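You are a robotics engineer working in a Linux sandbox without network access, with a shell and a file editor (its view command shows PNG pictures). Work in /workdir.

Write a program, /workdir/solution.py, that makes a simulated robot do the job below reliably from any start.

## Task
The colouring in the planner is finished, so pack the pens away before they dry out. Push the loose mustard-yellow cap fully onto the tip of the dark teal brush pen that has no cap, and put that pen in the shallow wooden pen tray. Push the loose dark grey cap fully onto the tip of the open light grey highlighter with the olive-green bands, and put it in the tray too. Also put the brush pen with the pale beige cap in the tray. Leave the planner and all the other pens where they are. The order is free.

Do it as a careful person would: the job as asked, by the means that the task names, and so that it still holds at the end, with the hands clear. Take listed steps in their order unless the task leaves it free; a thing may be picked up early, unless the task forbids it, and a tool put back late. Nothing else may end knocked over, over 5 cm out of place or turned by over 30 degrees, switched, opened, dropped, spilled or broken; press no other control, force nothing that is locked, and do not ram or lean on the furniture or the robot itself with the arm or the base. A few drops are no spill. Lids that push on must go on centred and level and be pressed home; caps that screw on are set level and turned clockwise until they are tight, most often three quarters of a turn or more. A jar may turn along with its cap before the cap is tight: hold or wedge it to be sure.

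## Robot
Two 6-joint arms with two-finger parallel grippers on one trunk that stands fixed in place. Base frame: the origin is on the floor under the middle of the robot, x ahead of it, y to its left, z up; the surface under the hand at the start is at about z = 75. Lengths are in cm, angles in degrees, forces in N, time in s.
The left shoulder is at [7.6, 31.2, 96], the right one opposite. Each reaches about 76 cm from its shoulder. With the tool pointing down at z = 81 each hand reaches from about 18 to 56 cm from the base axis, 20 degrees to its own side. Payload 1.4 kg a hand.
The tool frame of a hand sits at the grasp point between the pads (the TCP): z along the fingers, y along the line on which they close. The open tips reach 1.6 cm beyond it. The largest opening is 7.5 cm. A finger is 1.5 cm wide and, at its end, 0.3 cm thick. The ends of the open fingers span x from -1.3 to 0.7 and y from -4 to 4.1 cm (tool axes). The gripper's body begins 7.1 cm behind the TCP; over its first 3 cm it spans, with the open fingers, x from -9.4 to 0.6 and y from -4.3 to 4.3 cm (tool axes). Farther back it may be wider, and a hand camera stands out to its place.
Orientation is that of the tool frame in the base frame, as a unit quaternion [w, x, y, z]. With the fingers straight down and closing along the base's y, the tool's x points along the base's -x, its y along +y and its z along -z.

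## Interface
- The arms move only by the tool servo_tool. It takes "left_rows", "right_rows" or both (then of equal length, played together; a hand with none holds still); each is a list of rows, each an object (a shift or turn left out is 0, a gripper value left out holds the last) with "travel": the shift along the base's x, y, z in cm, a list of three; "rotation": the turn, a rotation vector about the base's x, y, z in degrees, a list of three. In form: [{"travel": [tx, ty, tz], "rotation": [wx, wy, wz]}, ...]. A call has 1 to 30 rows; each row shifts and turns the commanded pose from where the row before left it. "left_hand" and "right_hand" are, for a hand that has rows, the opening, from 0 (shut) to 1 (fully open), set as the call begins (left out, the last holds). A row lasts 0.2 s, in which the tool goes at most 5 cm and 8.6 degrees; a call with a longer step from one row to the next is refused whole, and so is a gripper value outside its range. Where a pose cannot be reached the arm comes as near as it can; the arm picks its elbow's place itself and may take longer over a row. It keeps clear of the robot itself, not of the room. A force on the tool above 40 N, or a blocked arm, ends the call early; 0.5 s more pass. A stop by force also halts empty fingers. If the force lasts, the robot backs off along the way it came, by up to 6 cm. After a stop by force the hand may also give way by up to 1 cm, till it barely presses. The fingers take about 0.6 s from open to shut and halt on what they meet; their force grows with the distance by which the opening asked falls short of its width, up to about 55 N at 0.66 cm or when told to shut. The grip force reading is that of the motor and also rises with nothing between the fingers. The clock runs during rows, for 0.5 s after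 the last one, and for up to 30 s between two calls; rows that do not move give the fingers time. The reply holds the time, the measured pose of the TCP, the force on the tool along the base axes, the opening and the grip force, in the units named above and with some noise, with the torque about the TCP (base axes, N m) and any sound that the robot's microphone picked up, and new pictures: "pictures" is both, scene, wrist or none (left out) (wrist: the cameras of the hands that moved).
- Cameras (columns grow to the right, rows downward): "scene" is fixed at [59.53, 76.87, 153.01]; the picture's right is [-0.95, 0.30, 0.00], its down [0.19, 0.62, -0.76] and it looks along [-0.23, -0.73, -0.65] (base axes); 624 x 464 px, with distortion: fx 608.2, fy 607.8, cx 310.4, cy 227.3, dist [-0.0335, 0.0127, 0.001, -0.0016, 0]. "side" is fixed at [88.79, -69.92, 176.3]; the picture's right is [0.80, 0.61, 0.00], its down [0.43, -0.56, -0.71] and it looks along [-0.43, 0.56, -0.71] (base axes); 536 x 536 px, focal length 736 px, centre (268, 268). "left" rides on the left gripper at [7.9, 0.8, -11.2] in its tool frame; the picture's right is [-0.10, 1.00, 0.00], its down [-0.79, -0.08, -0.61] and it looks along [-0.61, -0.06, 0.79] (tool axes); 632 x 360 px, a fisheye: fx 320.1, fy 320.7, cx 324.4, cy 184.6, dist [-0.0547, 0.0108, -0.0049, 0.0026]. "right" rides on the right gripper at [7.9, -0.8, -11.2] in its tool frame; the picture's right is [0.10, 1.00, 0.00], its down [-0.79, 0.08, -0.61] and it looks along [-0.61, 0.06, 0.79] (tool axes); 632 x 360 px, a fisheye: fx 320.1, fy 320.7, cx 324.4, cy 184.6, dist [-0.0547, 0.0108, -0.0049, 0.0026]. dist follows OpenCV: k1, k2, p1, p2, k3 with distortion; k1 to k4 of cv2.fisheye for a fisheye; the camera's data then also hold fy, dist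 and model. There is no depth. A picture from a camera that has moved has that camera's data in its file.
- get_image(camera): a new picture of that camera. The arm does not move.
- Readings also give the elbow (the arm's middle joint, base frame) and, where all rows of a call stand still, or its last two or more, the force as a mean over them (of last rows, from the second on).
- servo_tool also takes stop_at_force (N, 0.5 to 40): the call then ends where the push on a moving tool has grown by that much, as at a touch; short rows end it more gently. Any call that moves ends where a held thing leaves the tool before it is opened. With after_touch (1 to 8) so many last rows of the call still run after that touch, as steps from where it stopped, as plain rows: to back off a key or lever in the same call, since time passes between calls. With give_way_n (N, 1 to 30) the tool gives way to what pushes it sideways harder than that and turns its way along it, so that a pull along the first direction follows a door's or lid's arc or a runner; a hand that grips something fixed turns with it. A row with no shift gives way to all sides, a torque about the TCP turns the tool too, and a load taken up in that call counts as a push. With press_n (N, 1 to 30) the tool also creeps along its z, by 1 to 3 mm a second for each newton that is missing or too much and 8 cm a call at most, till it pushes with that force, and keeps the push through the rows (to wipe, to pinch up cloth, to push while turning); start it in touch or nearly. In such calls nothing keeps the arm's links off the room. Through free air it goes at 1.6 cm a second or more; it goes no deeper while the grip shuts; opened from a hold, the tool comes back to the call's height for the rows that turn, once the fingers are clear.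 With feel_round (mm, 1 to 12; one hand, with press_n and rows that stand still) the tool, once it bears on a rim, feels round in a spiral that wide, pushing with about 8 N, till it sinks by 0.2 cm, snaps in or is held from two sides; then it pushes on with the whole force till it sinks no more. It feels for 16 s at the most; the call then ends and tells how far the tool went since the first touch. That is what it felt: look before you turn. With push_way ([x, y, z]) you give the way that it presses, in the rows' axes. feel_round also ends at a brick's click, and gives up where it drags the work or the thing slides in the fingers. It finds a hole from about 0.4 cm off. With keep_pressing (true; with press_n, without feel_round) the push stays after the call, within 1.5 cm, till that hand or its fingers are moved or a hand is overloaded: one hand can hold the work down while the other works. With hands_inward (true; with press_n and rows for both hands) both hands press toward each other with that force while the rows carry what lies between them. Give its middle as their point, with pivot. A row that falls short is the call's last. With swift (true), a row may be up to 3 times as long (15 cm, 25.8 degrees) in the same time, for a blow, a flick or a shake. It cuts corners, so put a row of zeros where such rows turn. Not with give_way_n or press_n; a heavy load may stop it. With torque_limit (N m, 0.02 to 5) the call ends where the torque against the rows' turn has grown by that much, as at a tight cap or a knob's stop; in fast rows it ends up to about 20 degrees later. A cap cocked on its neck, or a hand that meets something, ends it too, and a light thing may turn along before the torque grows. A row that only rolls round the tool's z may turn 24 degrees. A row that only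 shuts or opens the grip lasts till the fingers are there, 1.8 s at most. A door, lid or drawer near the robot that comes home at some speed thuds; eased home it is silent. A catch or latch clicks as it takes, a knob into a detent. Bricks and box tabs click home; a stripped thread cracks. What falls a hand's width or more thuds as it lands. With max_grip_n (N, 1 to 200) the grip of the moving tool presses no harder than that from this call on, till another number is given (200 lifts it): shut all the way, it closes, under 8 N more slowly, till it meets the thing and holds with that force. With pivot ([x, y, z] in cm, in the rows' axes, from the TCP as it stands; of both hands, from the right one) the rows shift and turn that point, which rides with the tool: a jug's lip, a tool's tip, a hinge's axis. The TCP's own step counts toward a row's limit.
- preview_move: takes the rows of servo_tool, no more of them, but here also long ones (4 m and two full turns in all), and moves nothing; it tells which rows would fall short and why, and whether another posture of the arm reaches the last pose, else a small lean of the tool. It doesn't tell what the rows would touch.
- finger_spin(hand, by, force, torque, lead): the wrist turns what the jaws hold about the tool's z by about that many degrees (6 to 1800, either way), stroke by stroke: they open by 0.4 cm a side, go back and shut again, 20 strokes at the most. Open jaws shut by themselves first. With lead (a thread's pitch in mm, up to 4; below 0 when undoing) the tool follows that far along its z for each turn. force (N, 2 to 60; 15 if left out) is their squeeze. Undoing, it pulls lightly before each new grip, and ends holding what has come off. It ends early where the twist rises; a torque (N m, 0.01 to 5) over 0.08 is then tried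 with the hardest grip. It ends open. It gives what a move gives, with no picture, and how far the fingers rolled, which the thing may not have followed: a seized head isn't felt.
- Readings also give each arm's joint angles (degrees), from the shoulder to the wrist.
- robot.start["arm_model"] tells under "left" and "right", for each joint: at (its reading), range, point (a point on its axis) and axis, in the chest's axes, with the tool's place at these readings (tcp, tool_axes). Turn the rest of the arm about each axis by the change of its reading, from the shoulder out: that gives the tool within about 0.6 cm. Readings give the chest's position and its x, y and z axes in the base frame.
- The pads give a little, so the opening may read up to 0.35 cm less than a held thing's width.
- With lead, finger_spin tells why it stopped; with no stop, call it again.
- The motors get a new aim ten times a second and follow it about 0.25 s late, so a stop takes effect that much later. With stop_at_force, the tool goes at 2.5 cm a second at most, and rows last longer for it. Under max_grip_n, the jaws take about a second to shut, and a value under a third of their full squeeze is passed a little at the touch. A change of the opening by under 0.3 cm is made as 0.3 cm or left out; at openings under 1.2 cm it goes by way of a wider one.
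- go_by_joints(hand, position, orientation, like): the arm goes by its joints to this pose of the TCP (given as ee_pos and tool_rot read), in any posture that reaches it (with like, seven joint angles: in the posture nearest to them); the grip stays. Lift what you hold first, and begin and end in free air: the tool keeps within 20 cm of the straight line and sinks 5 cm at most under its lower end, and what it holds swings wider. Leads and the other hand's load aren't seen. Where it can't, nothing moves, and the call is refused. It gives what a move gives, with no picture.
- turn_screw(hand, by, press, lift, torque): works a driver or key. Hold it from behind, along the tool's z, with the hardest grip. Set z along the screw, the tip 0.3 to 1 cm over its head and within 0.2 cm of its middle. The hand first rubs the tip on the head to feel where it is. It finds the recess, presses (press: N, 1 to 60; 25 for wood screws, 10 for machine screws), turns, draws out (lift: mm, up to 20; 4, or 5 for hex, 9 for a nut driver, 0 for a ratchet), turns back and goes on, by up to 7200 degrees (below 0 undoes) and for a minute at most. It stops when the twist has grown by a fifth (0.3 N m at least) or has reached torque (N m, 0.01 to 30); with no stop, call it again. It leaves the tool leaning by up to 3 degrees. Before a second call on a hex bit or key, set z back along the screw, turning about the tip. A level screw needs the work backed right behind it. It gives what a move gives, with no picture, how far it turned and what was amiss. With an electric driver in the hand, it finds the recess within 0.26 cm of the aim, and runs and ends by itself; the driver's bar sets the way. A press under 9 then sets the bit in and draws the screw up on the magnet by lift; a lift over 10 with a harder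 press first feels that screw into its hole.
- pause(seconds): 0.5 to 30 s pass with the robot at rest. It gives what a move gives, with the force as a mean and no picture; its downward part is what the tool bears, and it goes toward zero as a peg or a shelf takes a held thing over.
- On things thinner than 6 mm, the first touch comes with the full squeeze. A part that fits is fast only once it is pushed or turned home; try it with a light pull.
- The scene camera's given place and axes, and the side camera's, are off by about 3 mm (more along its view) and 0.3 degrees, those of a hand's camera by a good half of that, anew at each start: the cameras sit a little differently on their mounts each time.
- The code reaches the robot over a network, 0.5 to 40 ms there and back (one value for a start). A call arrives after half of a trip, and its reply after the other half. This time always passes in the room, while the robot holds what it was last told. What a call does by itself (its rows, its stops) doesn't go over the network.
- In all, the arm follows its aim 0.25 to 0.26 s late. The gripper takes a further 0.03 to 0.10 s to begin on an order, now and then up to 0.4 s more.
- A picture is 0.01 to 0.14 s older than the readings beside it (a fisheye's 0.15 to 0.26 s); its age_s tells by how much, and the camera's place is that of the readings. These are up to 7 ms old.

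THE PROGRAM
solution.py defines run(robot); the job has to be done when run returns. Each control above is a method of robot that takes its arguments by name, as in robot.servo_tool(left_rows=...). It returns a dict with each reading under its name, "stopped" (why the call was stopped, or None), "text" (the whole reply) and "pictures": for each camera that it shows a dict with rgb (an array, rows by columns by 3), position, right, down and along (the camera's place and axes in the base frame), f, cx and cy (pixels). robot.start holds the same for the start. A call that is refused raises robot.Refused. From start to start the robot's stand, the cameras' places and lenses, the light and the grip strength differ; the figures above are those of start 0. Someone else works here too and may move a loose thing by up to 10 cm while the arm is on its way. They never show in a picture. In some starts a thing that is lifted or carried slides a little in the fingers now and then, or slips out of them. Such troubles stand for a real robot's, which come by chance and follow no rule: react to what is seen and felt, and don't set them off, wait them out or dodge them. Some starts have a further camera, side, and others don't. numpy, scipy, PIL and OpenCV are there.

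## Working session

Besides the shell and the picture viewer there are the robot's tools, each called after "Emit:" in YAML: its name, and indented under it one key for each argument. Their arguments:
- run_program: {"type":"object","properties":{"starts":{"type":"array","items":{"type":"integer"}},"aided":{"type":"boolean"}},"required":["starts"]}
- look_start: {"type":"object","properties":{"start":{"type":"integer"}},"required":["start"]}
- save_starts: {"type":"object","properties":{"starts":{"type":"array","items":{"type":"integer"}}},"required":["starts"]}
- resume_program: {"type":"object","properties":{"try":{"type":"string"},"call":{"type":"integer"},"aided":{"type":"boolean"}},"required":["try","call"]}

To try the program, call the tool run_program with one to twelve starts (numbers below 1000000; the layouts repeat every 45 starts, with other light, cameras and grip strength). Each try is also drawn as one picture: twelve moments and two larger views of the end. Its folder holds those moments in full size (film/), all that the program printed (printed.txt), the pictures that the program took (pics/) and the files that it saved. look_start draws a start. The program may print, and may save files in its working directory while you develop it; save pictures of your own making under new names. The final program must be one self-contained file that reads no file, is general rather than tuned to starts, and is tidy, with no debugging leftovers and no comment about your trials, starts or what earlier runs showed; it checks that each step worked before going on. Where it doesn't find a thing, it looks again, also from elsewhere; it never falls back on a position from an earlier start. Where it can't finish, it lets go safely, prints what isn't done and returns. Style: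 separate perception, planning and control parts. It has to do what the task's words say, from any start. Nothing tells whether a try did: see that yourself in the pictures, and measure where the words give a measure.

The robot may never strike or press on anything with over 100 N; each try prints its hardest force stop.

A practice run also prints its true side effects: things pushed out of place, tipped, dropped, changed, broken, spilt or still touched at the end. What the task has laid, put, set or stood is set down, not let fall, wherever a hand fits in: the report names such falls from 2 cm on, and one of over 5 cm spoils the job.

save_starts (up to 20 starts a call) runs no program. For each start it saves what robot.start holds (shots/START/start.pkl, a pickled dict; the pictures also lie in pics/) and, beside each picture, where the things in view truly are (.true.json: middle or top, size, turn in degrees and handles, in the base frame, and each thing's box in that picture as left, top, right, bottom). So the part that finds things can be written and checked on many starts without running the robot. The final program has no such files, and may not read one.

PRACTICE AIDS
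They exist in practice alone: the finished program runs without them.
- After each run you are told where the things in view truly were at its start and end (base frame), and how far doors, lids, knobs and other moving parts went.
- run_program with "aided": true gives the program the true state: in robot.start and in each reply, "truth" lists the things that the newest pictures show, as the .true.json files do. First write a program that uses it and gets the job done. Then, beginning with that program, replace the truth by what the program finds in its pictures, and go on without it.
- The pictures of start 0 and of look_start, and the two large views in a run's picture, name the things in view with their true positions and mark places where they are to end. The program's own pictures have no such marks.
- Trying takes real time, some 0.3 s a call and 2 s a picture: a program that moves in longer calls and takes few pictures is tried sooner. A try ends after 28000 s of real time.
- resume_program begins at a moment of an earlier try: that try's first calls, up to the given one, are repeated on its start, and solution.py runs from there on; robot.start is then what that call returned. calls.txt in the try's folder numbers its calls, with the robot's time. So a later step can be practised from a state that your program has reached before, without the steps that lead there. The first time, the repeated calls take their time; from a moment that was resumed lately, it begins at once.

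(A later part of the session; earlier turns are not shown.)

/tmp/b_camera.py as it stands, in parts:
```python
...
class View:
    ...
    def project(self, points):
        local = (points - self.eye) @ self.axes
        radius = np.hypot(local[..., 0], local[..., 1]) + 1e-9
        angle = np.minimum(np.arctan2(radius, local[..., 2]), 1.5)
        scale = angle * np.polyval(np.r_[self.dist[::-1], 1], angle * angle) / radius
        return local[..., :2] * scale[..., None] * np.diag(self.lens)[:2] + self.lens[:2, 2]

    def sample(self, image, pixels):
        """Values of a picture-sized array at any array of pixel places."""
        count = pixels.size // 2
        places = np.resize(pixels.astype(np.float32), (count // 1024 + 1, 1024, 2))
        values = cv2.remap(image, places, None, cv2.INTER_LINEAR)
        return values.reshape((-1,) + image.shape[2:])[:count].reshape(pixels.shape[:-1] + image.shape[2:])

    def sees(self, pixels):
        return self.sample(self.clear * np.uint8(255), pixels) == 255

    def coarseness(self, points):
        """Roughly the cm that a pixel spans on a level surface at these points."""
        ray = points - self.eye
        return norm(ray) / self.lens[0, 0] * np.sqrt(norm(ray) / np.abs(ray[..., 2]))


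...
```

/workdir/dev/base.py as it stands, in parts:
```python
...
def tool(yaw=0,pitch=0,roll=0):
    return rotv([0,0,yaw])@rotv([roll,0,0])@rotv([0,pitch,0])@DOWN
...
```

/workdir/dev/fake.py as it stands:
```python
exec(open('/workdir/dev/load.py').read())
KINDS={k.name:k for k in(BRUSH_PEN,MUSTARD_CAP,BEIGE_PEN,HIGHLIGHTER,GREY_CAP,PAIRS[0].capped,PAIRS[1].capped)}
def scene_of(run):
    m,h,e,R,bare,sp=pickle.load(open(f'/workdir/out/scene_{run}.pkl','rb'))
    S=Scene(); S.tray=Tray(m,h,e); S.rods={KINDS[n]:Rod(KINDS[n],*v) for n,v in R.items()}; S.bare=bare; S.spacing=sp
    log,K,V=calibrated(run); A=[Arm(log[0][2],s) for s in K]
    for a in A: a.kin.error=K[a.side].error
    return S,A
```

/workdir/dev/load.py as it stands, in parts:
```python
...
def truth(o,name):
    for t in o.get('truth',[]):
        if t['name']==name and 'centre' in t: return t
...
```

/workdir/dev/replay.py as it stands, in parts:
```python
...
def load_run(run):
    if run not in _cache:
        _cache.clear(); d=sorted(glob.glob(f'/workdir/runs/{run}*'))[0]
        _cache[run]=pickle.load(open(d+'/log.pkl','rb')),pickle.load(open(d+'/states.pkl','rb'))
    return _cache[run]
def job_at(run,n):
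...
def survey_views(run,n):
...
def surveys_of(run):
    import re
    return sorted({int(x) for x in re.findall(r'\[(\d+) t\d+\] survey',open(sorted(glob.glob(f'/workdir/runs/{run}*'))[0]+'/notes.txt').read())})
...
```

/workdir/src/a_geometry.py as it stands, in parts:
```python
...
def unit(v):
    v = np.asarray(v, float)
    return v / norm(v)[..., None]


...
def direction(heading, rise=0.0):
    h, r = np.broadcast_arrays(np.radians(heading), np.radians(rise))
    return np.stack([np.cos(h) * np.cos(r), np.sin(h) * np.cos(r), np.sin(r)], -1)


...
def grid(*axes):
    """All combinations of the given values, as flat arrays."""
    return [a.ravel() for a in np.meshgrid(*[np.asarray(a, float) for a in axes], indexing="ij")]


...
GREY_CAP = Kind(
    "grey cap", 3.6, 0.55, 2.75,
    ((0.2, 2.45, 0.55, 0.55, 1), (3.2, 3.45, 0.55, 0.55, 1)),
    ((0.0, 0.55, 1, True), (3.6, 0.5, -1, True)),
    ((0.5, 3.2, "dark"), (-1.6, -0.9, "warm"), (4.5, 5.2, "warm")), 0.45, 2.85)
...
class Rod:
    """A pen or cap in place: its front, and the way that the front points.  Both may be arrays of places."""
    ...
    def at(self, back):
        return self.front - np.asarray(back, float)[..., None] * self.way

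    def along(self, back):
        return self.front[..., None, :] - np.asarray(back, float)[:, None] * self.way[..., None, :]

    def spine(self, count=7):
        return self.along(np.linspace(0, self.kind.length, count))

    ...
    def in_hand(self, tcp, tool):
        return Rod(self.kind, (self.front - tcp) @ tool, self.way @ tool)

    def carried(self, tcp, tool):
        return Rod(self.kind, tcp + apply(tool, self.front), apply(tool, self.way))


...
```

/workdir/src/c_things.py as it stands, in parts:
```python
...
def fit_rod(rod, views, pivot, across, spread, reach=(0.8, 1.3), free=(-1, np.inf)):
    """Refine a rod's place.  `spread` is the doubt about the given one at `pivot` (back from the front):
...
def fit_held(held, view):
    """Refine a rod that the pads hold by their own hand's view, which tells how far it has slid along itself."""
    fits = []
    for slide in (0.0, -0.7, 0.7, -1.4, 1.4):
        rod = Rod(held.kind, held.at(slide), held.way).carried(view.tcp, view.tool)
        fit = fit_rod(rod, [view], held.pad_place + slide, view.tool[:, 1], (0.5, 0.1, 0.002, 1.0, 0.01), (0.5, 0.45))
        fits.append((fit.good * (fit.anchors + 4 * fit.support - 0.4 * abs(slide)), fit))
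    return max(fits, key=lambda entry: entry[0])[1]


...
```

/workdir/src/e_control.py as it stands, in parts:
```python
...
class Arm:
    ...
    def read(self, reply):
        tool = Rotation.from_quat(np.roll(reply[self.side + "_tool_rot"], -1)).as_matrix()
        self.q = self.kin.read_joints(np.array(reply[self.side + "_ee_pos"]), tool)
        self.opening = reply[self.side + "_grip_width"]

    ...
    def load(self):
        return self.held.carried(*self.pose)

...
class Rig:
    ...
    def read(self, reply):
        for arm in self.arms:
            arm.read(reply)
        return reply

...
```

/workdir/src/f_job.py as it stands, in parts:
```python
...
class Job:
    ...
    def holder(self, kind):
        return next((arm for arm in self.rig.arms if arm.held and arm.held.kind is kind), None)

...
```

View /workdir/out/a.png

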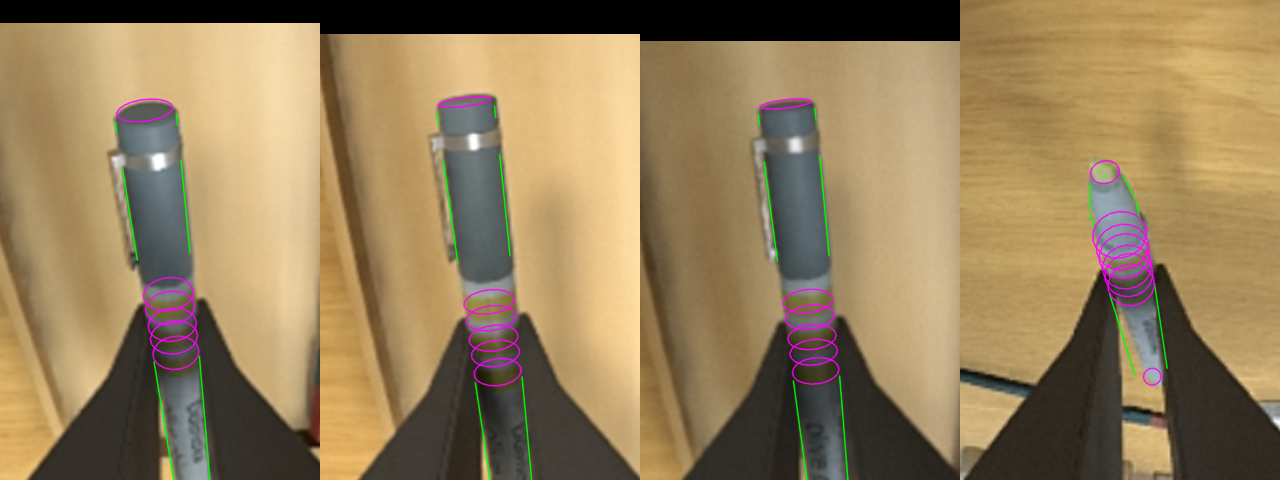

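```bash
cd /workdir; cat > dev/t56.py <<'EOF'
exec(open('/workdir/dev/replay.py').read())
import re, collections
res=[]
for run in sys.argv[2:]:
    log,states=load_run(run); notes=open(f'/workdir/runs/{run}/notes.txt').read(); seen=collections.Counter()
    for n,name,a,b in re.findall(r'\[(\d+) t\d+\]  load (.*?) mid.*?back ([\d.]+)>([\d.]+)',notes):
        n=int(n); seen[name]+=1
        if seen[name]%2==0: continue
        J,V=job_at(run,n); arm=J.holder(KINDS[name]); v=[v for v in V if v.kin is arm.kin][0]; h0=arm.held
        true=float(b) if abs(float(a)-float(b))<0.5 else float(a)
        for off in (0,-0.6,0.6,-1.2,1.2):
            held=Rod(h0.kind,h0.at(h0.pad_place-true-off),h0.way); c=[]
            for slide in (0.0,-0.7,0.7,-1.4,1.4):
                rod=Rod(held.kind,held.at(slide),held.way).carried(v.tcp,v.tool)
                f=fit_rod(rod,[v],held.pad_place+slide,v.tool[:,1],(0.5,0.1,0.002,1.0,0.01),(0.5,0.45))
                c.append((f.good,f.anchors,f.support,f.lengths.sum(),abs(slide),f.rod.in_hand(v.tcp,v.tool).pad_place-true))
            res.append((run,n,name,h0.way[0]>0,true,off,np.array(c,float)))
pickle.dump(res,open(sys.argv[1],'wb'))
EOF
(python3 dev/t56.py out/h1.pkl 019_start10 019_start12 019_start14 019_start17 015_start3 &) ; python3 dev/t56.py out/h2.pkl 019_start11 019_start13 019_start15 019_start16 019_start18 019_start19; sleep 5; cat > dev/t57.py <<'EOF'
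import pickle,numpy as np,collections
R=pickle.load(open('/workdir/out/h1.pkl','rb'))+pickle.load(open('/workdir/out/h2.pkl','rb'))
for wa,ws,wl,wd in ((1,4,0,.4),(.25,4,1,.4),(.5,4,1,.4),(.5,8,1,.4),(.5,8,.5,.4),(.3,8,.5,.2),(.3,6,1,.2),(.5,12,1,.4)):
    bad=collections.Counter(); tot=collections.Counter()
    for run,n,name,fw,true,off,c in R:
        s=c[:,0]*(wa*c[:,1]+ws*c[:,2]+wl*c[:,3]-wd*c[:,4]); k=s.argmax(); err=c[k,5] if c[k,0] else off
        key=name[:10]+('+' if fw else '-')
        if c[:,0].any() or off==0: tot[key]+=1; bad[key,off==0]+=abs(err)>0.3
    print((wa,ws,wl,wd),' '.join(f'{k} {bad[k,True]}|{bad[k,False]}/{tot[k]}' for k in sorted(tot)))
EOF
python3 dev/t57.py
```

```text
(1, 4, 0, 0.4) beige-capp- 0|0/60 capped bru+ 0|0/45 capped hig+ 3|16/45 grey cap+ 0|2/155 grey cap- 0|2/6 mustard ca+ 0|2/105 mustard ca- 0|0/68 open brush+ 0|0/125 open brush- 0|2/78 open highl+ 0|6/260
(0.25, 4, 1, 0.4) beige-capp- 0|5/60 capped bru+ 0|0/45 capped hig+ 0|1/45 grey cap+ 0|2/155 grey cap- 0|2/6 mustard ca+ 0|2/105 mustard ca- 0|0/68 open brush+ 0|0/125 open brush- 0|2/78 open highl+ 0|4/260
(0.5, 4, 1, 0.4) beige-capp- 0|5/60 capped bru+ 0|0/45 capped hig+ 1|2/45 grey cap+ 0|2/155 grey cap- 0|2/6 mustard ca+ 0|2/105 mustard ca- 0|0/68 open brush+ 0|0/125 open brush- 0|2/78 open highl+ 0|5/260
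(0.5, 8, 1, 0.4) beige-capp- 0|0/60 capped bru+ 0|0/45 capped hig+ 0|1/45 grey cap+ 0|1/155 grey cap- 0|2/6 mustard ca+ 0|0/105 mustard ca- 0|0/68 open brush+ 0|0/125 open brush- 0|2/78 open highl+ 0|5/260
(0.5, 8, 0.5, 0.4) beige-capp- 0|0/60 capped bru+ 0|0/45 capped hig+ 0|9/45 grey cap+ 0|0/155 grey cap- 0|2/6 mustard ca+ 0|0/105 mustard ca- 0|0/68 open brush+ 0|0/125 open brush- 0|2/78 open highl+ 0|6/260
(0.3, 8, 0.5, 0.2) beige-capp- 0|0/60 capped bru+ 0|0/45 capped hig+ 0|0/45 grey cap+ 0|0/155 grey cap- 0|2/6 mustard ca+ 0|0/105 mustard ca- 0|0/68 open brush+ 0|0/125 open brush- 0|2/78 open highl+ 0|5/260
(0.3, 6, 1, 0.2) beige-capp- 0|0/60 capped bru+ 0|0/45 capped hig+ 0|0/45 grey cap+ 0|1/155 grey cap- 0|2/6 mustard ca+ 0|0/105 mustard ca- 0|0/68 open brush+ 0|0/125 open brush- 0|2/78 open highl+ 0|4/260
(0.5, 12, 1, 0.4) beige-capp- 0|0/60 capped bru+ 0|0/45 capped hig+ 0|0/45 grey cap+ 0|0/155 grey cap- 0|2/6 mustard ca+ 0|0/105 mustard ca- 0|0/68 open brush+ 0|0/125 open brush- 0|2/78 open highl+ 0|5/260
```

```bash
cd /workdir; python3 - <<'EOF'
p='src/c_things.py'; s=open(p).read()
s=s.replace("fit.good * (fit.anchors + 4 * fit.support - 0.4 * abs(slide))","fit.good * (8 * fit.support + 0.7 * fit.lengths[0] + 0.3 * fit.anchors - 0.2 * abs(slide))")
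open(p,'w').write(s)
EOF
cat > dev/t58.py <<'EOF'
exec(open('/workdir/dev/replay.py').read())
import re
for run in sys.argv[1:]:
    log,_=load_run(run); notes=open(f'/workdir/runs/{run}/notes.txt').read()
    n=int(re.findall(r'\[(\d+) t\d+\] CLOSE grey',notes)[0]); t=truth(log[n][2],'olive highlighter cap')
    J,V=survey_views(run,surveys_of(run)[-1]); V+=job_at(run,n)[1]; way=direction(t['yaw']+90); r=Rod(GREY_CAP,np.array(t['centre'])+1.8*way,way); print(run,t['centre'])
    for v in V:
        if v.coarseness(r.middle)>0.14 or not v.sees(v.project(r.spine())).all(): continue
        best=None
        for dx,dy in zip(*grid(np.arange(-.8,.81,.2),np.arange(-.8,.81,.2))):
            c=r.along(np.linspace(.6,3,7))+[dx,dy,0]; a=unit(np.cross(c-v.eye,way)); ti=v.sample(v.tints,v.project(c+np.array([-.3,0,.3])[:,None,None]*a)).reshape(-1,3)
            sc=(ti[:,0]-5*np.maximum(ti[:,1]-.35*ti[:,0]-.05,0)).mean()
            if best is None or sc>best[0]: best=sc,ti
        ti=best[1]; q=lambda x:np.percentile(x,[15,50,85]).round(2)
        print('  c%.2f'%v.coarseness(r.middle),'blue',q(ti[:,0]),'g-.35b',q(ti[:,1]-.35*ti[:,0]),'light',q(ti[:,2]))
EOF
python3 dev/t58.py 020_start0 020_start1 020_start2 020_start3 020_start5
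```

```text
020_start0 [36.3, 1.3, 76.2]
  c0.12 blue [0.7  0.85 0.98] g-.35b [-0.02  0.04  0.1 ] light [-0.61 -0.46  0.04]
  c0.05 blue [0.7  0.82 0.93] g-.35b [-0.02  0.06  0.11] light [-0.98 -0.54 -0.19]
  c0.06 blue [0.72 0.85 1.07] g-.35b [0.02 0.11 0.22] light [-1.   -0.74 -0.53]
020_start1 [25.0, -1.5, 76.0]
  c0.10 blue [0.77 0.8  0.83] g-.35b [0.02 0.03 0.05] light [-0.55 -0.5  -0.32]
  c0.06 blue [0.84 0.86 0.89] g-.35b [0.02 0.03 0.04] light [-0.34 -0.17 -0.08]
  c0.10 blue [0.82 0.85 0.86] g-.35b [0.01 0.02 0.03] light [-0.43 -0.22 -0.12]
  c0.06 blue [0.8  0.84 0.86] g-.35b [0.01 0.03 0.04] light [-0.43 -0.31 -0.14]
  c0.06 blue [0.81 0.81 0.82] g-.35b [0.02 0.03 0.04] light [-0.49 -0.43 -0.28]
020_start2 [20.7, 2.2, 77.0]
  c0.10 blue [0.81 0.86 0.88] g-.35b [0.   0.02 0.03] light [-0.71 -0.49 -0.38]
  c0.07 blue [0.71 0.74 0.77] g-.35b [0.01 0.02 0.04] light [-1.42 -1.33 -1.22]
  c0.06 blue [0.69 0.71 0.73] g-.35b [0.02 0.04 0.05] light [-1.09 -0.84 -0.69]
020_start3 [29.6, 7.5, 76.1]
  c0.13 blue [0.79 0.82 0.86] g-.35b [0.02 0.02 0.05] light [-0.53 -0.43 -0.34]
  c0.09 blue [0.8  0.84 0.87] g-.35b [0.02 0.03 0.04] light [-0.83 -0.62 -0.57]
  c0.12 blue [0.85 0.87 0.96] g-.35b [0.02 0.04 0.09] light [-0.78 -0.34 -0.31]
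  c0.06 blue [0.58 0.85 0.9 ] g-.35b [-0.03  0.02  0.05] light [-1.14 -0.98 -0.59]
  c0.06 blue [0.73 0.77 0.79] g-.35b [0.02 0.03 0.03] light [-0.94 -0.74 -0.64]
020_start5 [28.2, 4.1, 77.0]
  c0.09 blue [0.81 0.82 0.82] g-.35b [0.03 0.03 0.04] light [-0.58 -0.53 -0.48]
  c0.11 blue [0.84 0.85 0.87] g-.35b [0.02 0.02 0.03] light [-0.42 -0.16 -0.13]
  c0.06 blue [0.79 0.82 0.83] g-.35b [0.02 0.02 0.03] light [-0.76 -0.63 -0.54]
  c0.06 blue [0.84 0.85 0.86] g-.35b [0.03 0.04 0.04] light [-0.41 -0.34 -0.28]
```

```bash
cd /workdir; ls; wc -l src/*; cat dev/build.sh; cat src/a_geometry.py src/b_camera.py
```

```text
dev
old
out
pics
runs
shots
solution.py
src
start0
  370 src/a_geometry.py
  213 src/b_camera.py
  459 src/c_things.py
  326 src/d_planning.py
  201 src/e_control.py
  408 src/f_job.py
 1977 total
#!/bin/bash
cd /workdir; cat src/[a-f]_*.py "$@" > solution.py; python3 -m pyflakes solution.py 2>/dev/null | head; python3 -c "import ast;ast.parse(open('solution.py').read())"; wc -l solution.py
"""Cap the open brush pen and the highlighter, and pack them and the beige-capped pen into the tray.

Lengths are in cm, angles in degrees, forces in N.  The parts, in order:
geometry and models, perception, planning, control, and the job itself.
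"""

import contextlib
import copy
import itertools
from dataclasses import dataclass

import cv2
import numpy as np
from scipy import ndimage
from scipy.spatial.transform import Rotation

# ======================================================================
# Geometry and models
# ======================================================================

TABLE_Z = 75.0
UP = np.array([0.0, 0.0, 1.0])
DOWN = np.array([1e-4, 0.0, -1.0])  # a hair off plumb, so that it has a heading


def norm(v):
    return np.linalg.norm(v, axis=-1)


def unit(v):
    v = np.asarray(v, float)
    return v / norm(v)[..., None]


def dot(a, b):
    return (a * b).sum(-1)


def apply(matrix, v):
    return (matrix @ np.asarray(v, float)[..., None])[..., 0]


def angle_between(a, b):
    return np.degrees(np.arccos(np.clip(dot(unit(a), unit(b)), -1, 1)))


def turn_about(axis, degrees):
    """Rotation matrices about one axis, for any array of angles."""
    cross = np.cross(np.eye(3), axis)
    a = np.radians(degrees)[..., None, None]
    return np.eye(3) + np.sin(a) * cross + (1 - np.cos(a)) * (cross @ cross)


def turn(vector):
    return Rotation.from_rotvec(vector, degrees=True).as_matrix()


def turn_vector(matrix):
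    return Rotation.from_matrix(matrix).as_rotvec(degrees=True)


def direction(heading, rise=0.0):
    h, r = np.broadcast_arrays(np.radians(heading), np.radians(rise))
    return np.stack([np.cos(h) * np.cos(r), np.sin(h) * np.cos(r), np.sin(r)], -1)


def heading_of(v):
    return np.degrees(np.arctan2(v[..., 1], v[..., 0]))


def hand_axes(way, roll=0.0, lean=0.0):
    """Tool axes with the camera toward `way` and the fingers down, then rolled
    about that way and leant away from the camera's side."""
    way = unit(way)
    across = unit(np.cross(way, UP))
    upright = np.stack([way, across, np.cross(way, across)], -1)
    return upright @ turn_about([1, 0, 0], roll) @ turn_about([0, 1, 0], lean)


def grid(*axes):
    """All combinations of the given values, as flat arrays."""
    return [a.ravel() for a in np.meshgrid(*[np.asarray(a, float) for a in axes], indexing="ij")]


class Kinematics:
    """One arm's chain.  `error` holds what calibration finds: six joint offsets,
    a shift and a tilt of the arm's foot, and a shift of the lens on the hand."""

    READINGS = [0, 1, 3, 4, 5, 6]
    STIFFNESS = np.array([80.0, 80.0, 80.0, 10.0, 10.0, 10.0])  # N m / rad
    USUAL_ERROR = np.array([0, 0, 0.4, 0, 0, 0, 0, 0, -0.14, 0, -0.86, 0, 0, 0])

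    def __init__(self, start, side):
        model = start["arm_model"][side]
        chest, origin = np.array(start["chest axes"]).T, np.array(start["chest position"])
        self.side = side
        self.error = self.USUAL_ERROR.copy()
        self.rest = np.array(model["at"])[self.READINGS]
        self.points = np.array(model["point"])[self.READINGS] @ chest.T + origin
        self.axes = unit(np.array(model["axis"])[self.READINGS] @ chest.T)
        self.tcp = chest @ np.array(model["tcp"]) + origin
        self.tool = Rotation.from_matrix(chest @ np.array(model["tool_axes"]).T).as_matrix()

        tcp, tool, joints, axes = self.chain(np.array([0.0, 0.0, 90.0, 90.0, 90.0, 0.0]))
        upper, fore = joints[2] - joints[1], joints[3] - joints[2]
        self.foot = np.array([joints[0, 0], joints[0, 1], joints[1, 2]])
        self.shoulder = joints[1, 0] - joints[0, 0]
        self.lengths = np.hypot(upper[0], upper[2]), np.hypot(fore[0], fore[2]), joints[3, 2] - joints[4, 2]
        self.straight = np.degrees(np.arctan2(fore[2], fore[0]))
        self.wrist = tool.T @ (np.array([joints[5, 0], joints[5, 1], joints[4, 2]]) - tcp)
        self.signs = np.sign([axes[0, 2], axes[4, 0], axes[5, 2]])
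        self.low, self.high = np.array(model["range"], float)[self.READINGS].T
        self.high[0] = 85
        self.low[2], self.high[2] = self.straight + 15, 160
        self.low[4], self.high[4] = self.low[4] + 15, self.high[4] - 15

    def chain(self, q):
        """TCP, tool axes, joint points and joint axes, as the motors read them."""
        axes_now, shift = np.broadcast_to(np.eye(3), q.shape[:-1] + (3, 3)), 0.0
        points, axes = [], []
        for i, (point, axis) in enumerate(zip(self.points, self.axes)):
            points.append(axes_now @ point + shift)
            axes.append(axes_now @ axis)
            axes_now = axes_now @ turn_about(axis, q[..., i] - self.rest[i])
            shift = points[-1] - axes_now @ point
        return axes_now @ self.tcp + shift, axes_now @ self.tool, np.stack(points, -2), np.stack(axes, -2)

    def read_joints(self, tcp, tool):
        """Joint angles for a pose as the motors read it."""
        upper, fore, link = self.lengths
        wrist = tcp + tool @ self.wrist - self.foot
        azimuth = heading_of(wrist)
        out, across = direction(azimuth), direction(azimuth + 90)
        x, z = tool[..., 0], tool[..., 2]
        sway = np.arcsin(np.clip(dot(z, across), -1, 1))
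        pitch = np.arctan2(dot(z, out), z[..., 2]) % (2 * np.pi)
        home = np.cos(pitch)[..., None] * out - np.sin(pitch)[..., None] * UP
        spin = np.arctan2(-dot(np.cross(home, x), z), dot(home, x))
        reach = norm(wrist[..., :2]) - link * np.sin(pitch) - self.shoulder
        height = wrist[..., 2] - link * np.cos(pitch)
        bend = np.arccos(np.clip((reach**2 + height**2 - upper**2 - fore**2) / (2 * upper * fore), -1, 1))
        lift = np.degrees(np.arctan2(reach, height) - np.arctan2(fore * np.sin(bend), upper + fore * np.cos(bend)))
        elbow = np.degrees(bend) + self.straight
        return np.stack([self.signs[0] * azimuth, lift, elbow, np.degrees(pitch) - lift - elbow,
                         90 + self.signs[1] * np.degrees(sway), self.signs[2] * np.degrees(spin)], -1)

    def sag(self, q):
        """How far the joints yield to the arm's own weight, unseen by the motors."""
        upper, fore, pitch = np.moveaxis(np.radians(np.cumsum(q[..., 1:4], -1) - [0, self.straight, 0]), -1, 0)
        none = np.zeros_like(fore)
        return np.stack([none, 0.47 * np.sin(upper), 0.3 * np.sin(fore), 0.63 * np.sin(pitch),
                         -0.27 * np.cos(np.radians(q[..., 4])) * np.cos(pitch), none], -1)

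    def pose(self, q, error=None):
        """True TCP and tool axes at these joint readings."""
        error = self.error if error is None else error
        tcp, tool, _, _ = self.chain(q + error[:6] + self.sag(q))
        tilt = turn([error[9], error[10], 0.0])
        return self.foot + error[6:9] + (tcp - self.foot) @ tilt.T, tilt @ tool

    def joints(self, tcp, tool):
        """Joint readings that truly put the tool there."""
        tilt = turn([self.error[9], self.error[10], 0.0])
        tcp = self.foot + (np.asarray(tcp, float) - self.foot - self.error[6:9]) @ tilt
        q = self.read_joints(tcp, tilt.T @ tool) - self.error[:6]
        return q - self.sag(q - self.sag(q))

    def margin(self, q):
        """Degrees left to the nearest joint limit or stretched posture; below 0 out of reach."""
        bent = np.minimum(q[..., 2], q[..., 2] + self.error[2]) - self.low[2]
        return np.minimum(np.minimum(q - self.low, self.high - q).min(-1), bent)

    def strain(self, q, force, at):
        """How far beyond q the soft joints must be aimed to exert this force at that point."""
        _, _, points, axes = self.chain(q)
        torque = dot(np.cross(axes, (at[..., None, :] - points) / 100), force[..., None, :])
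        return np.degrees(torque / self.STIFFNESS)

    def body(self, q):
        """Centres of the balls (radii: BODY_RADII) that enclose the hand and the arm."""
        tcp, tool = self.pose(q)
        _, _, points, axes = self.chain(q + self.error[:6])
        points = points + self.error[6:9]
        hand = tcp[..., None, :] + HAND_BALLS[:, :3] @ np.swapaxes(tool, -1, -2)
        motor = hand[..., -1, :] + 6.0 * self.signs[1] * axes[..., 4, :]
        links = [points[..., end, :] + share * (points[..., end - 1, :] - points[..., end, :])
                 for end in (3, 2) for share in np.linspace(0, 0.8, 5)]
        return np.concatenate([hand, np.stack([motor] + links, -2)], -2)


# Balls round the hand in tool axes (x, y, z, radius): fingers, palm, camera, wrist.
HAND_BALLS = np.array([
    [0.0, 0, 0.7, 0.9], [-0.9, 0, -1.6, 1.9], [-1.7, 0, -4.6, 3.1],
    [-1.5, 2.5, -8.2, 2.8], [-1.5, -2.5, -8.2, 2.8], [-7.3, 2.5, -8.2, 2.8], [-7.3, -2.5, -8.2, 2.8],
    [9.4, 0, -12.2, 2.4], [4.0, 0, -13.3, 1.6], [-4.4, 0, -12.5, 3.4], [-4.4, 0, -16.6, 3.4]])
FINGER_BALLS = 3
BODY_RADII = np.r_[HAND_BALLS[:, 3], 4.0, 4.8, 4.0, 4.0, 4.0, 4.0, 5.0, 4.4, 4.4, 4.4, 4.4]
PLATFORM = np.array([[-10.0, -43.3, 79.8], [16.4, 43.3, 85.9]])


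@dataclass(eq=False)
class Kind:
    """How a pen or cap looks, by the distance back from its front (the tip, the mouth, or a capped pen's cap).

    grip:    where the pads hold it best
    outline: (from, to, radius at each, +1 where it is bluer than wood, -1 where yellower)
    steps:   (place, radius, sign of the change in blueness going back, whether it is an end)
    colours: (from, to, colour)
    darkness: how much being darker than wood counts as being bluer
    ring:    the place of a shiny ring, where nothing else tells its ends apart
    """

    name: str
    length: float
    radius: float
    grip: float
    outline: tuple
    steps: tuple
    colours: tuple
    darkness: float = 0.0
    ring: float = 0.0

    @property
    def stations(self):
        """Places along the outline, with the radius and the sign at each."""
        return np.transpose([(s, np.interp(s, (a, b), (ra, rb)), sign) for a, b, ra, rb, sign in self.outline
                             for s in np.arange(a, b + 0.01, 0.2)])

    def under(self, cap, depth, name):
        """This pen with the cap pushed `depth` onto it."""
        shift = cap.length - depth
        outline = [(cap.length - b, cap.length - a, rb, ra, sign) for a, b, ra, rb, sign in cap.outline]
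        outline += [(a + shift, b + shift, *rest) for a, b, *rest in self.outline if a > depth]
        steps = [(cap.length - s, r, -sign, end) for s, r, sign, end in cap.steps if s > 0]
        steps += [(s + shift, *rest) for s, *rest in self.steps if s > depth + 0.4]
        colours = [(a + shift, b + shift, colour) for a, b, colour in self.colours if a > depth]
        colours += [(cap.length - b, cap.length - a, colour) for a, b, colour in cap.colours if a > 0]
        length = self.length + shift
        return Kind(name, length, self.radius, 0.42 * length, tuple(outline), tuple(steps), tuple(colours), cap.darkness / 2)


BRUSH_PEN = Kind(
    "open brush pen", 17.9, 0.5, 4.9,
    ((1.15, 2.2, 0.23, 0.41, 1), (2.3, 3.7, 0.42, 0.42, 1), (3.95, 14.4, 0.5, 0.5, 1), (14.5, 17.6, 0.5, 0.42, 1)),
    ((0.95, 0.2, 1, False), (17.9, 0.42, -1, True)),
    ((7.0, 11.0, "teal"), (15.0, 17.4, "teal"), (1.9, 3.6, "teal"), (-1.6, -0.4, "wood"), (-0.2, 0.5, "warm"),
     (18.6, 19.0, "warm")))
MUSTARD_CAP = Kind(
    "mustard cap", 4.8, 0.61, 4.0,
    ((0.2, 1.5, 0.65, 0.65, 1), (1.95, 4.55, 0.65, 0.63, -1)),
    ((0.0, 0.62, 1, True), (1.7, 0.62, -1, False), (4.8, 0.6, 1, True)),
    ((0.45, 1.25, "teal"), (2.3, 4.3, "mustard"), (-1.5, -0.7, "warm"), (5.5, 6.0, "warm")))
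BEIGE_CAP = Kind(
    "beige cap", 4.8, 0.61, 4.0, MUSTARD_CAP.outline[:1], MUSTARD_CAP.steps[:2],
    ((0.45, 1.25, "teal"), (2.4, 4.2, "beige")))
HIGHLIGHTER = Kind(
    "open highlighter", 12.4, 0.55, 4.3,
    ((0.75, 1.55, 0.3, 0.43, 1), (1.65, 2.3, 0.45, 0.45, 1), (5.3, 11.9, 0.55, 0.55, 1)),
    ((0.5, 0.25, 1, False), (2.7, 0.55, -1, False), (3.22, 0.55, 1, False), (3.63, 0.55, -1, False),
     (4.15, 0.55, 1, False), (4.56, 0.55, -1, False), (5.08, 0.55, 1, False), (12.4, 0.3, -1, True)),
    ((5.5, 11.8, "light"), (2.8, 5.0, "banded"), (1.1, 2.3, "light"), (-1.3, -0.4, "warm"), (13.1, 13.6, "warm")))
GREY_CAP = Kind(
    "grey cap", 3.6, 0.55, 2.75,
    ((0.2, 2.45, 0.55, 0.55, 1), (3.2, 3.45, 0.55, 0.55, 1)),
    ((0.0, 0.55, 1, True), (3.6, 0.5, -1, True)),
    ((0.5, 3.2, "dark"), (-1.6, -0.9, "warm"), (4.5, 5.2, "warm")), 0.45, 2.85)


class Pair:
    """An open pen, its cap, how deep the tip goes in, and the two as one."""

    def __init__(self, pen, cap, depth, name):
        self.pen, self.cap, self.depth = pen, cap, depth
        self.capped = pen.under(cap, depth, name)


PAIRS = (Pair(HIGHLIGHTER, GREY_CAP, 2.4, "capped highlighter"), Pair(BRUSH_PEN, MUSTARD_CAP, 3.8, "capped brush pen"))
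BEIGE_PEN = BRUSH_PEN.under(BEIGE_CAP, 3.8, "beige-capped pen")


@dataclass
class Rod:
    """A pen or cap in place: its front, and the way that the front points.  Both may be arrays of places."""

    kind: Kind
    front: np.ndarray
    way: np.ndarray

    def at(self, back):
        return self.front - np.asarray(back, float)[..., None] * self.way

    def along(self, back):
        return self.front[..., None, :] - np.asarray(back, float)[:, None] * self.way[..., None, :]

    def spine(self, count=7):
        return self.along(np.linspace(0, self.kind.length, count))

    @property
    def middle(self):
        return self.at(self.kind.length / 2)

    @property
    def standing(self):
        return np.all(self.way[..., 2] < -0.9)

    @property
    def as_array(self):
        return Rod(self.kind, self.front[None], self.way[None])

    @property
    def pad_place(self):
        """For a rod in tool axes: how far behind its front the pads hold it."""
        return (self.front - UP) @ self.way

    @property
    def centred(self):
        """For a rod in tool axes: its place once the pads have closed on it."""
        way = unit(self.way * [1, 0, 1])
        return Rod(self.kind, self.at(self.pad_place) * [1, 0, 1] + self.pad_place * way, way)

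    def pick(self, index):
        return Rod(self.kind, self.front[index], self.way[index])

    def distance(self, points):
        """The level distance from the rod's surface to each point."""
        offset, run = (points - self.front)[..., :2], -self.kind.length * self.way[:2]
        share = np.clip(offset @ run / (run @ run + 1e-9), 0, 1)
        return norm(offset - share[..., None] * run) - self.kind.radius

    def in_hand(self, tcp, tool):
        return Rod(self.kind, (self.front - tcp) @ tool, self.way @ tool)

    def carried(self, tcp, tool):
        return Rod(self.kind, tcp + apply(tool, self.front), apply(tool, self.way))


@dataclass
class Tray:
    """The pen tray: its middle on the table, the heading along which pens lie in it,
    and how far to the left of its middle the row of pens begins that lay in it already."""

    middle: np.ndarray
    heading: float
    edge: float = 0.0

    INNER = np.array([9.9, 12.0])
    WALL = 0.5
    FLOOR_Z = TABLE_Z + 0.5
    RIM_Z = TABLE_Z + 1.6

    @property
    def axes(self):
        return direction([self.heading, self.heading + 90])

    @property
    def frame(self):
        return np.r_[self.middle, TABLE_Z], turn_about(UP, np.float64(self.heading))

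    def local(self, points):
        return (points[..., :2] - self.middle) @ self.axes[:, :2].T

    def point(self, along, across, z):
        return np.r_[self.middle, z] + np.stack(np.broadcast_arrays(along, across), -1) @ self.axes

    def inside(self, points):
        """How far within the walls the points are; below 0 outside."""
        return (self.INNER - np.abs(self.local(points))).min(-1)

    def taken(self, points):
        return (self.inside(points) > -self.WALL) & (self.local(points)[..., 1] > self.edge - 0.3)


# ======================================================================
# Perception: pictures and calibration
# ======================================================================

FINGER_HULLS = (
    np.array([[0.75, 0, 1.6], [-0.7, 0, 1.6], [0.75, 0.25, 1.5], [0.8, 0.65, -1.4], [-2.8, 0, -1.4], [0.8, 0, -1.4]]),
    np.array([[0.8, 0, -1.4], [0.8, 0.65, -1.4], [-2.8, 0, -1.4], [1.0, 2.3, -5.4], [0.9, 2.4, -7.1], [-5.5, 0, -7.1],
              [0.9, 0, -7.1]]),
)
PALM_HULL = np.array([[x, y, z] for x, z in ((0.8, -6.3), (0.8, -10.0)) for y in np.linspace(-4.6, 4.6, 7)])


class View:
    """A hand camera's picture, placed by the calibrated arm.  `tints` holds each pixel's blueness, greenness
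    and lightness as logarithms relative to the table's wood; `clear` marks the pixels that show no robot."""

    def __init__(self, picture, kin, q, opening):
        self.rgb, self.kin, self.q, self.opening = picture["rgb"], kin, q, opening
        self.lens = np.array([[picture["f"], 0, picture["cx"]], [0, picture.get("fy", picture["f"]), picture["cy"]],
                              [0, 0, 1.0]])
        self.dist = np.array(picture["dist"], float)
        tcp, tool, _, _ = kin.chain(q)
        axes = Rotation.from_matrix(np.array([picture["right"], picture["down"], picture["along"]]).T).as_matrix()
        self.mount = tool.T @ (np.array(picture["position"]) - tcp), tool.T @ axes
        self.place()
        rows, columns = np.indices(self.rgb.shape[:2])
        self.clear = (np.hypot(columns - picture["cx"], rows - picture["cy"]) < 0.97 * picture["f"]).astype(np.uint8)
        self.hide_fingers(self.tcp, self.tool, opening, 4)
        self.hide(self.tcp + PALM_HULL @ self.tool.T, 8)

        level = np.log(cv2.GaussianBlur(self.rgb.astype(np.float32), (0, 0), 0.7) + 12)
        tints = np.dstack([level[..., 2] - level[..., 0], level[..., 1] - level[..., 0], level[..., 1]])
        shown = tints[self.clear > 0]
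        self.tints = tints - np.median(shown[shown[:, 0] < np.percentile(shown[:, 0], 15) + 0.2], 0)

    def pose_with(self, error):
        tcp, tool = self.kin.pose(self.q, error)
        return tcp + tool @ (self.mount[0] + error[11:14]), tool @ self.mount[1]

    def place(self):
        self.tcp, self.tool = self.kin.pose(self.q)
        self.eye, self.axes = self.pose_with(self.kin.error)

    def hide(self, points, margin):
        """Mark the outline of these points as showing nothing of the table."""
        hull = cv2.convexHull(np.round(self.project(points)).astype(np.int32))
        cv2.fillConvexPoly(self.clear, hull, 0)
        cv2.polylines(self.clear, [hull], True, 0, 2 * margin)

    def hide_fingers(self, tcp, tool, opening, margin):
        for sign in (-1, 1):
            for hull in FINGER_HULLS:
                self.hide(tcp + ((hull + [0, opening / 2, 0]) * [1, sign, 1]) @ tool.T, margin)

    def hide_balls(self, centres, radii):
        ring = direction(np.arange(0, 360, 30))
        for centre, radius in zip(centres, radii):
            if angle_between(centre - self.eye, self.axes[:, 2]) < 75:
                self.hide(centre + radius * ring @ hand_axes(centre - self.eye)[:, [1, 2, 0]].T, 1)

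    def project(self, points):
        local = (points - self.eye) @ self.axes
        radius = np.hypot(local[..., 0], local[..., 1]) + 1e-9
        angle = np.minimum(np.arctan2(radius, local[..., 2]), 1.5)
        scale = angle * np.polyval(np.r_[self.dist[::-1], 1], angle * angle) / radius
        return local[..., :2] * scale[..., None] * np.diag(self.lens)[:2] + self.lens[:2, 2]

    def sample(self, image, pixels):
        """Values of a picture-sized array at any array of pixel places."""
        count = pixels.size // 2
        places = np.resize(pixels.astype(np.float32), (count // 1024 + 1, 1024, 2))
        values = cv2.remap(image, places, None, cv2.INTER_LINEAR)
        return values.reshape((-1,) + image.shape[2:])[:count].reshape(pixels.shape[:-1] + image.shape[2:])

    def sees(self, pixels):
        return self.sample(self.clear * np.uint8(255), pixels) == 255

    def coarseness(self, points):
        """Roughly the cm that a pixel spans on a level surface at these points."""
        ray = points - self.eye
        return norm(ray) / self.lens[0, 0] * np.sqrt(norm(ray) / np.abs(ray[..., 2]))


class Plan:
    """A raster over the table: rows run along x, columns along y."""

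    def __init__(self, step, low=(12.0, -52.0), high=(80.0, 52.0)):
        self.step, self.low = step, np.array(low)
        self.xy = np.stack(np.meshgrid(*[np.arange(a, b, step) for a, b in zip(low, high)], indexing="ij"), -1)
        self.shape = self.xy.shape[:2]

    def points(self, z):
        return np.dstack([self.xy, np.full(self.shape, z)])

    def lookup(self, raster, points):
        cell = np.clip(np.round((points[..., :2] - self.low) / self.step).astype(int), 0, np.array(self.shape) - 1)
        return raster[cell[..., 0], cell[..., 1]]


PATCH = 14


def grain(view, plan):
    """The view laid onto the table with only its fine texture left, and how coarse it is at each whole patch."""
    points = plan.points(TABLE_Z)
    pixels = view.project(points)
    grey = view.sample(cv2.GaussianBlur(np.log(view.rgb.mean(2, dtype=np.float32) + 10), (0, 0), 0.7), pixels)
    texture = cv2.GaussianBlur(grey, (0, 0), 0.9) - cv2.GaussianBlur(grey, (0, 0), 5)
    whole = cv2.erode(view.sees(pixels).astype(np.uint8), np.ones((2 * PATCH + 5,) * 2)) > 0
    return texture, np.where(whole, view.coarseness(points), np.inf)


def match_patch(patch, texture, cell, reach):
    """Shift in cells at which the patch recurs near `cell`, and how sharply, or None."""
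    span = PATCH + reach
    score = cv2.matchTemplate(texture[cell[0] - span:cell[0] + span + 1, cell[1] - span:cell[1] + span + 1], patch,
                              cv2.TM_CCOEFF_NORMED)
    i, j = np.unravel_index(score.argmax(), score.shape)
    if score[i, j] < 0.55 or min(i, j) == 0 or max(i, j) == 2 * reach:
        return None
    s = score[i - 1:i + 2, j - 1:j + 2].astype(float)
    mixed = (s[2, 0] + s[0, 2] - s[2, 2] - s[0, 0]) / 4
    bend = np.array([[2 * s[1, 1] - s[0, 1] - s[2, 1], mixed], [mixed, 2 * s[1, 1] - s[1, 0] - s[1, 2]]])
    if np.linalg.eigvalsh(bend)[0] < 1e-3:
        return None
    fine = np.linalg.solve(bend, [(s[2, 1] - s[0, 1]) / 2, (s[1, 2] - s[1, 0]) / 2])
    return np.array([i, j]) - reach + np.clip(fine, -1, 1), bend


def match_views(views, step, reach):
    """Places on the table that two views share: both views' numbers and rays, and a weight for their gap."""
    plan = Plan(step)
    textures, coarse = zip(*[grain(view, plan) for view in views])
    coarse, span, matches = np.array(coarse), PATCH + reach, []
    for cell in np.transpose(grid(*[np.arange(span, n - span, 2.1 / step) for n in plan.shape])).astype(int):
        here = coarse[:, cell[0], cell[1]]
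        first, *others = np.argsort(here)[:6]
        patch = textures[first][cell[0] - PATCH:cell[0] + PATCH + 1, cell[1] - PATCH:cell[1] + PATCH + 1]
        point = np.r_[plan.xy[cell[0], cell[1]], TABLE_Z]
        for other in others:
            found = match_patch(patch, textures[other], cell, reach) if here[other] < 0.22 else None
            if found is None:
                continue
            pair = (views[first], point), (views[other], point + np.r_[found[0] * step, 0])
            rays = [unit(at - view.eye) for view, at in pair]
            parallax = (rays[0] / rays[0][2] - rays[1] / rays[1][2])[:2]
            height = 0.03 if patch.std() < 0.035 else 1.0
            spread = (step / 3) ** 2 * (0.04 * np.linalg.inv(found[1]) + np.eye(2))
            weight = np.linalg.cholesky(np.linalg.inv(spread + height**2 * np.outer(parallax, parallax))).T
            matches.append(([first, other], [ray @ view.axes for ray, (view, _) in zip(rays, pair)], weight))
    return [np.array(column) for column in zip(*matches)]


ERROR_SPREAD = np.array([1, 0.35, 0.35, 3, 3, 3.5, 2, 2, 0.3, 0.18, 0.18, 0.14, 0.12, 0.14])
PLAY_SPREAD = np.array([0.12, 0.12, 0.15, 0.07, 0.1, 0.06])


def adjust(views, step, reach, tolerance):
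    """Refit the arms' errors, and a little play for each view, so that the views agree about the table.
    Gives the number of places on which they do."""
    matches = match_views(views, step, reach)
    if not matches:
        return 0
    numbers, rays, weights = matches
    kins = list(dict.fromkeys(view.kin for view in views))
    spread = np.r_[np.tile(ERROR_SPREAD, len(kins)), np.tile(PLAY_SPREAD, len(views))]
    usual = np.r_[np.tile(Kinematics.USUAL_ERROR, len(kins)), np.zeros(6 * len(views))]
    state = np.r_[np.concatenate([kin.error for kin in kins]), np.zeros(6 * len(views))]
    size = len(ERROR_SPREAD)
    for _ in range(8):
        change = np.zeros((len(views), 6, len(state)))
        for n, view in enumerate(views):
            own, play = kins.index(view.kin) * size, len(kins) * size + 6 * n
            view.kin.error = state[own:own + size].copy()
            view.place()
            for k, nudge in enumerate(0.01 * np.eye(size)):
                eye, axes = view.pose_with(view.kin.error + nudge)
                change[n, :, own + k] = np.r_[turn_vector(axes @ view.axes.T), eye - view.eye] / 0.01
            change[n, :, play:play + 6] = np.eye(6)
            view.axes, view.eye = turn(state[play:play + 3]) @ view.axes, view.eye + state[play + 3:play + 6]
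        eyes = np.array([view.eye for view in views])[numbers]
        ways = apply(np.array([view.axes for view in views])[numbers], rays)
        ways *= ((TABLE_Z - eyes[..., 2]) / ways[..., 2])[..., None]
        gaps = apply(weights, ((eyes + ways)[:, 0] - (eyes + ways)[:, 1])[:, :2])
        flatten = (np.eye(3) - (ways / ways[..., 2:])[..., None] * UP)[..., :2, :]
        swing = np.radians(np.cross(ways[..., None, :], np.eye(3)))
        slopes = weights[:, None] @ np.concatenate([flatten @ swing, flatten], -1)
        trust = 0.5 / np.hypot(1, norm(gaps) / tolerance)
        slope = (slopes[:, 0] @ change[numbers[:, 0]] - slopes[:, 1] @ change[numbers[:, 1]]) * trust[:, None, None]
        slope = slope.reshape(-1, len(state))
        state -= np.linalg.solve(slope.T @ slope + np.diag(spread**-2),
                                 slope.T @ (gaps * trust[:, None]).ravel() + (state - usual) / spread**2)
    return int((norm(gaps) < 1.5).sum())


def calibrate(views):
    """Find both arms' errors from views of the table; each arm's first three must be alike in attitude."""
    kins = list(dict.fromkeys(view.kin for view in views))
    for kin in kins:
        adjust([view for view in views if view.kin is kin][:3], 0.25, 10, 4)
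    for view in views:
        view.place()
    adjust(views, 0.25, 14, 3)
    adjust(views, 0.15, 6, 1.5)
    agreed = adjust(views, 0.15, 3, 1)
    drift = np.mean([view.tcp - view.kin.chain(view.q)[0] for view in views], 0) * [1, 1, 0]
    for kin in kins:
        kin.error[6:9] -= drift
    for view in views:
        view.tcp, view.eye = view.tcp - drift, view.eye - drift
    return agreed
```

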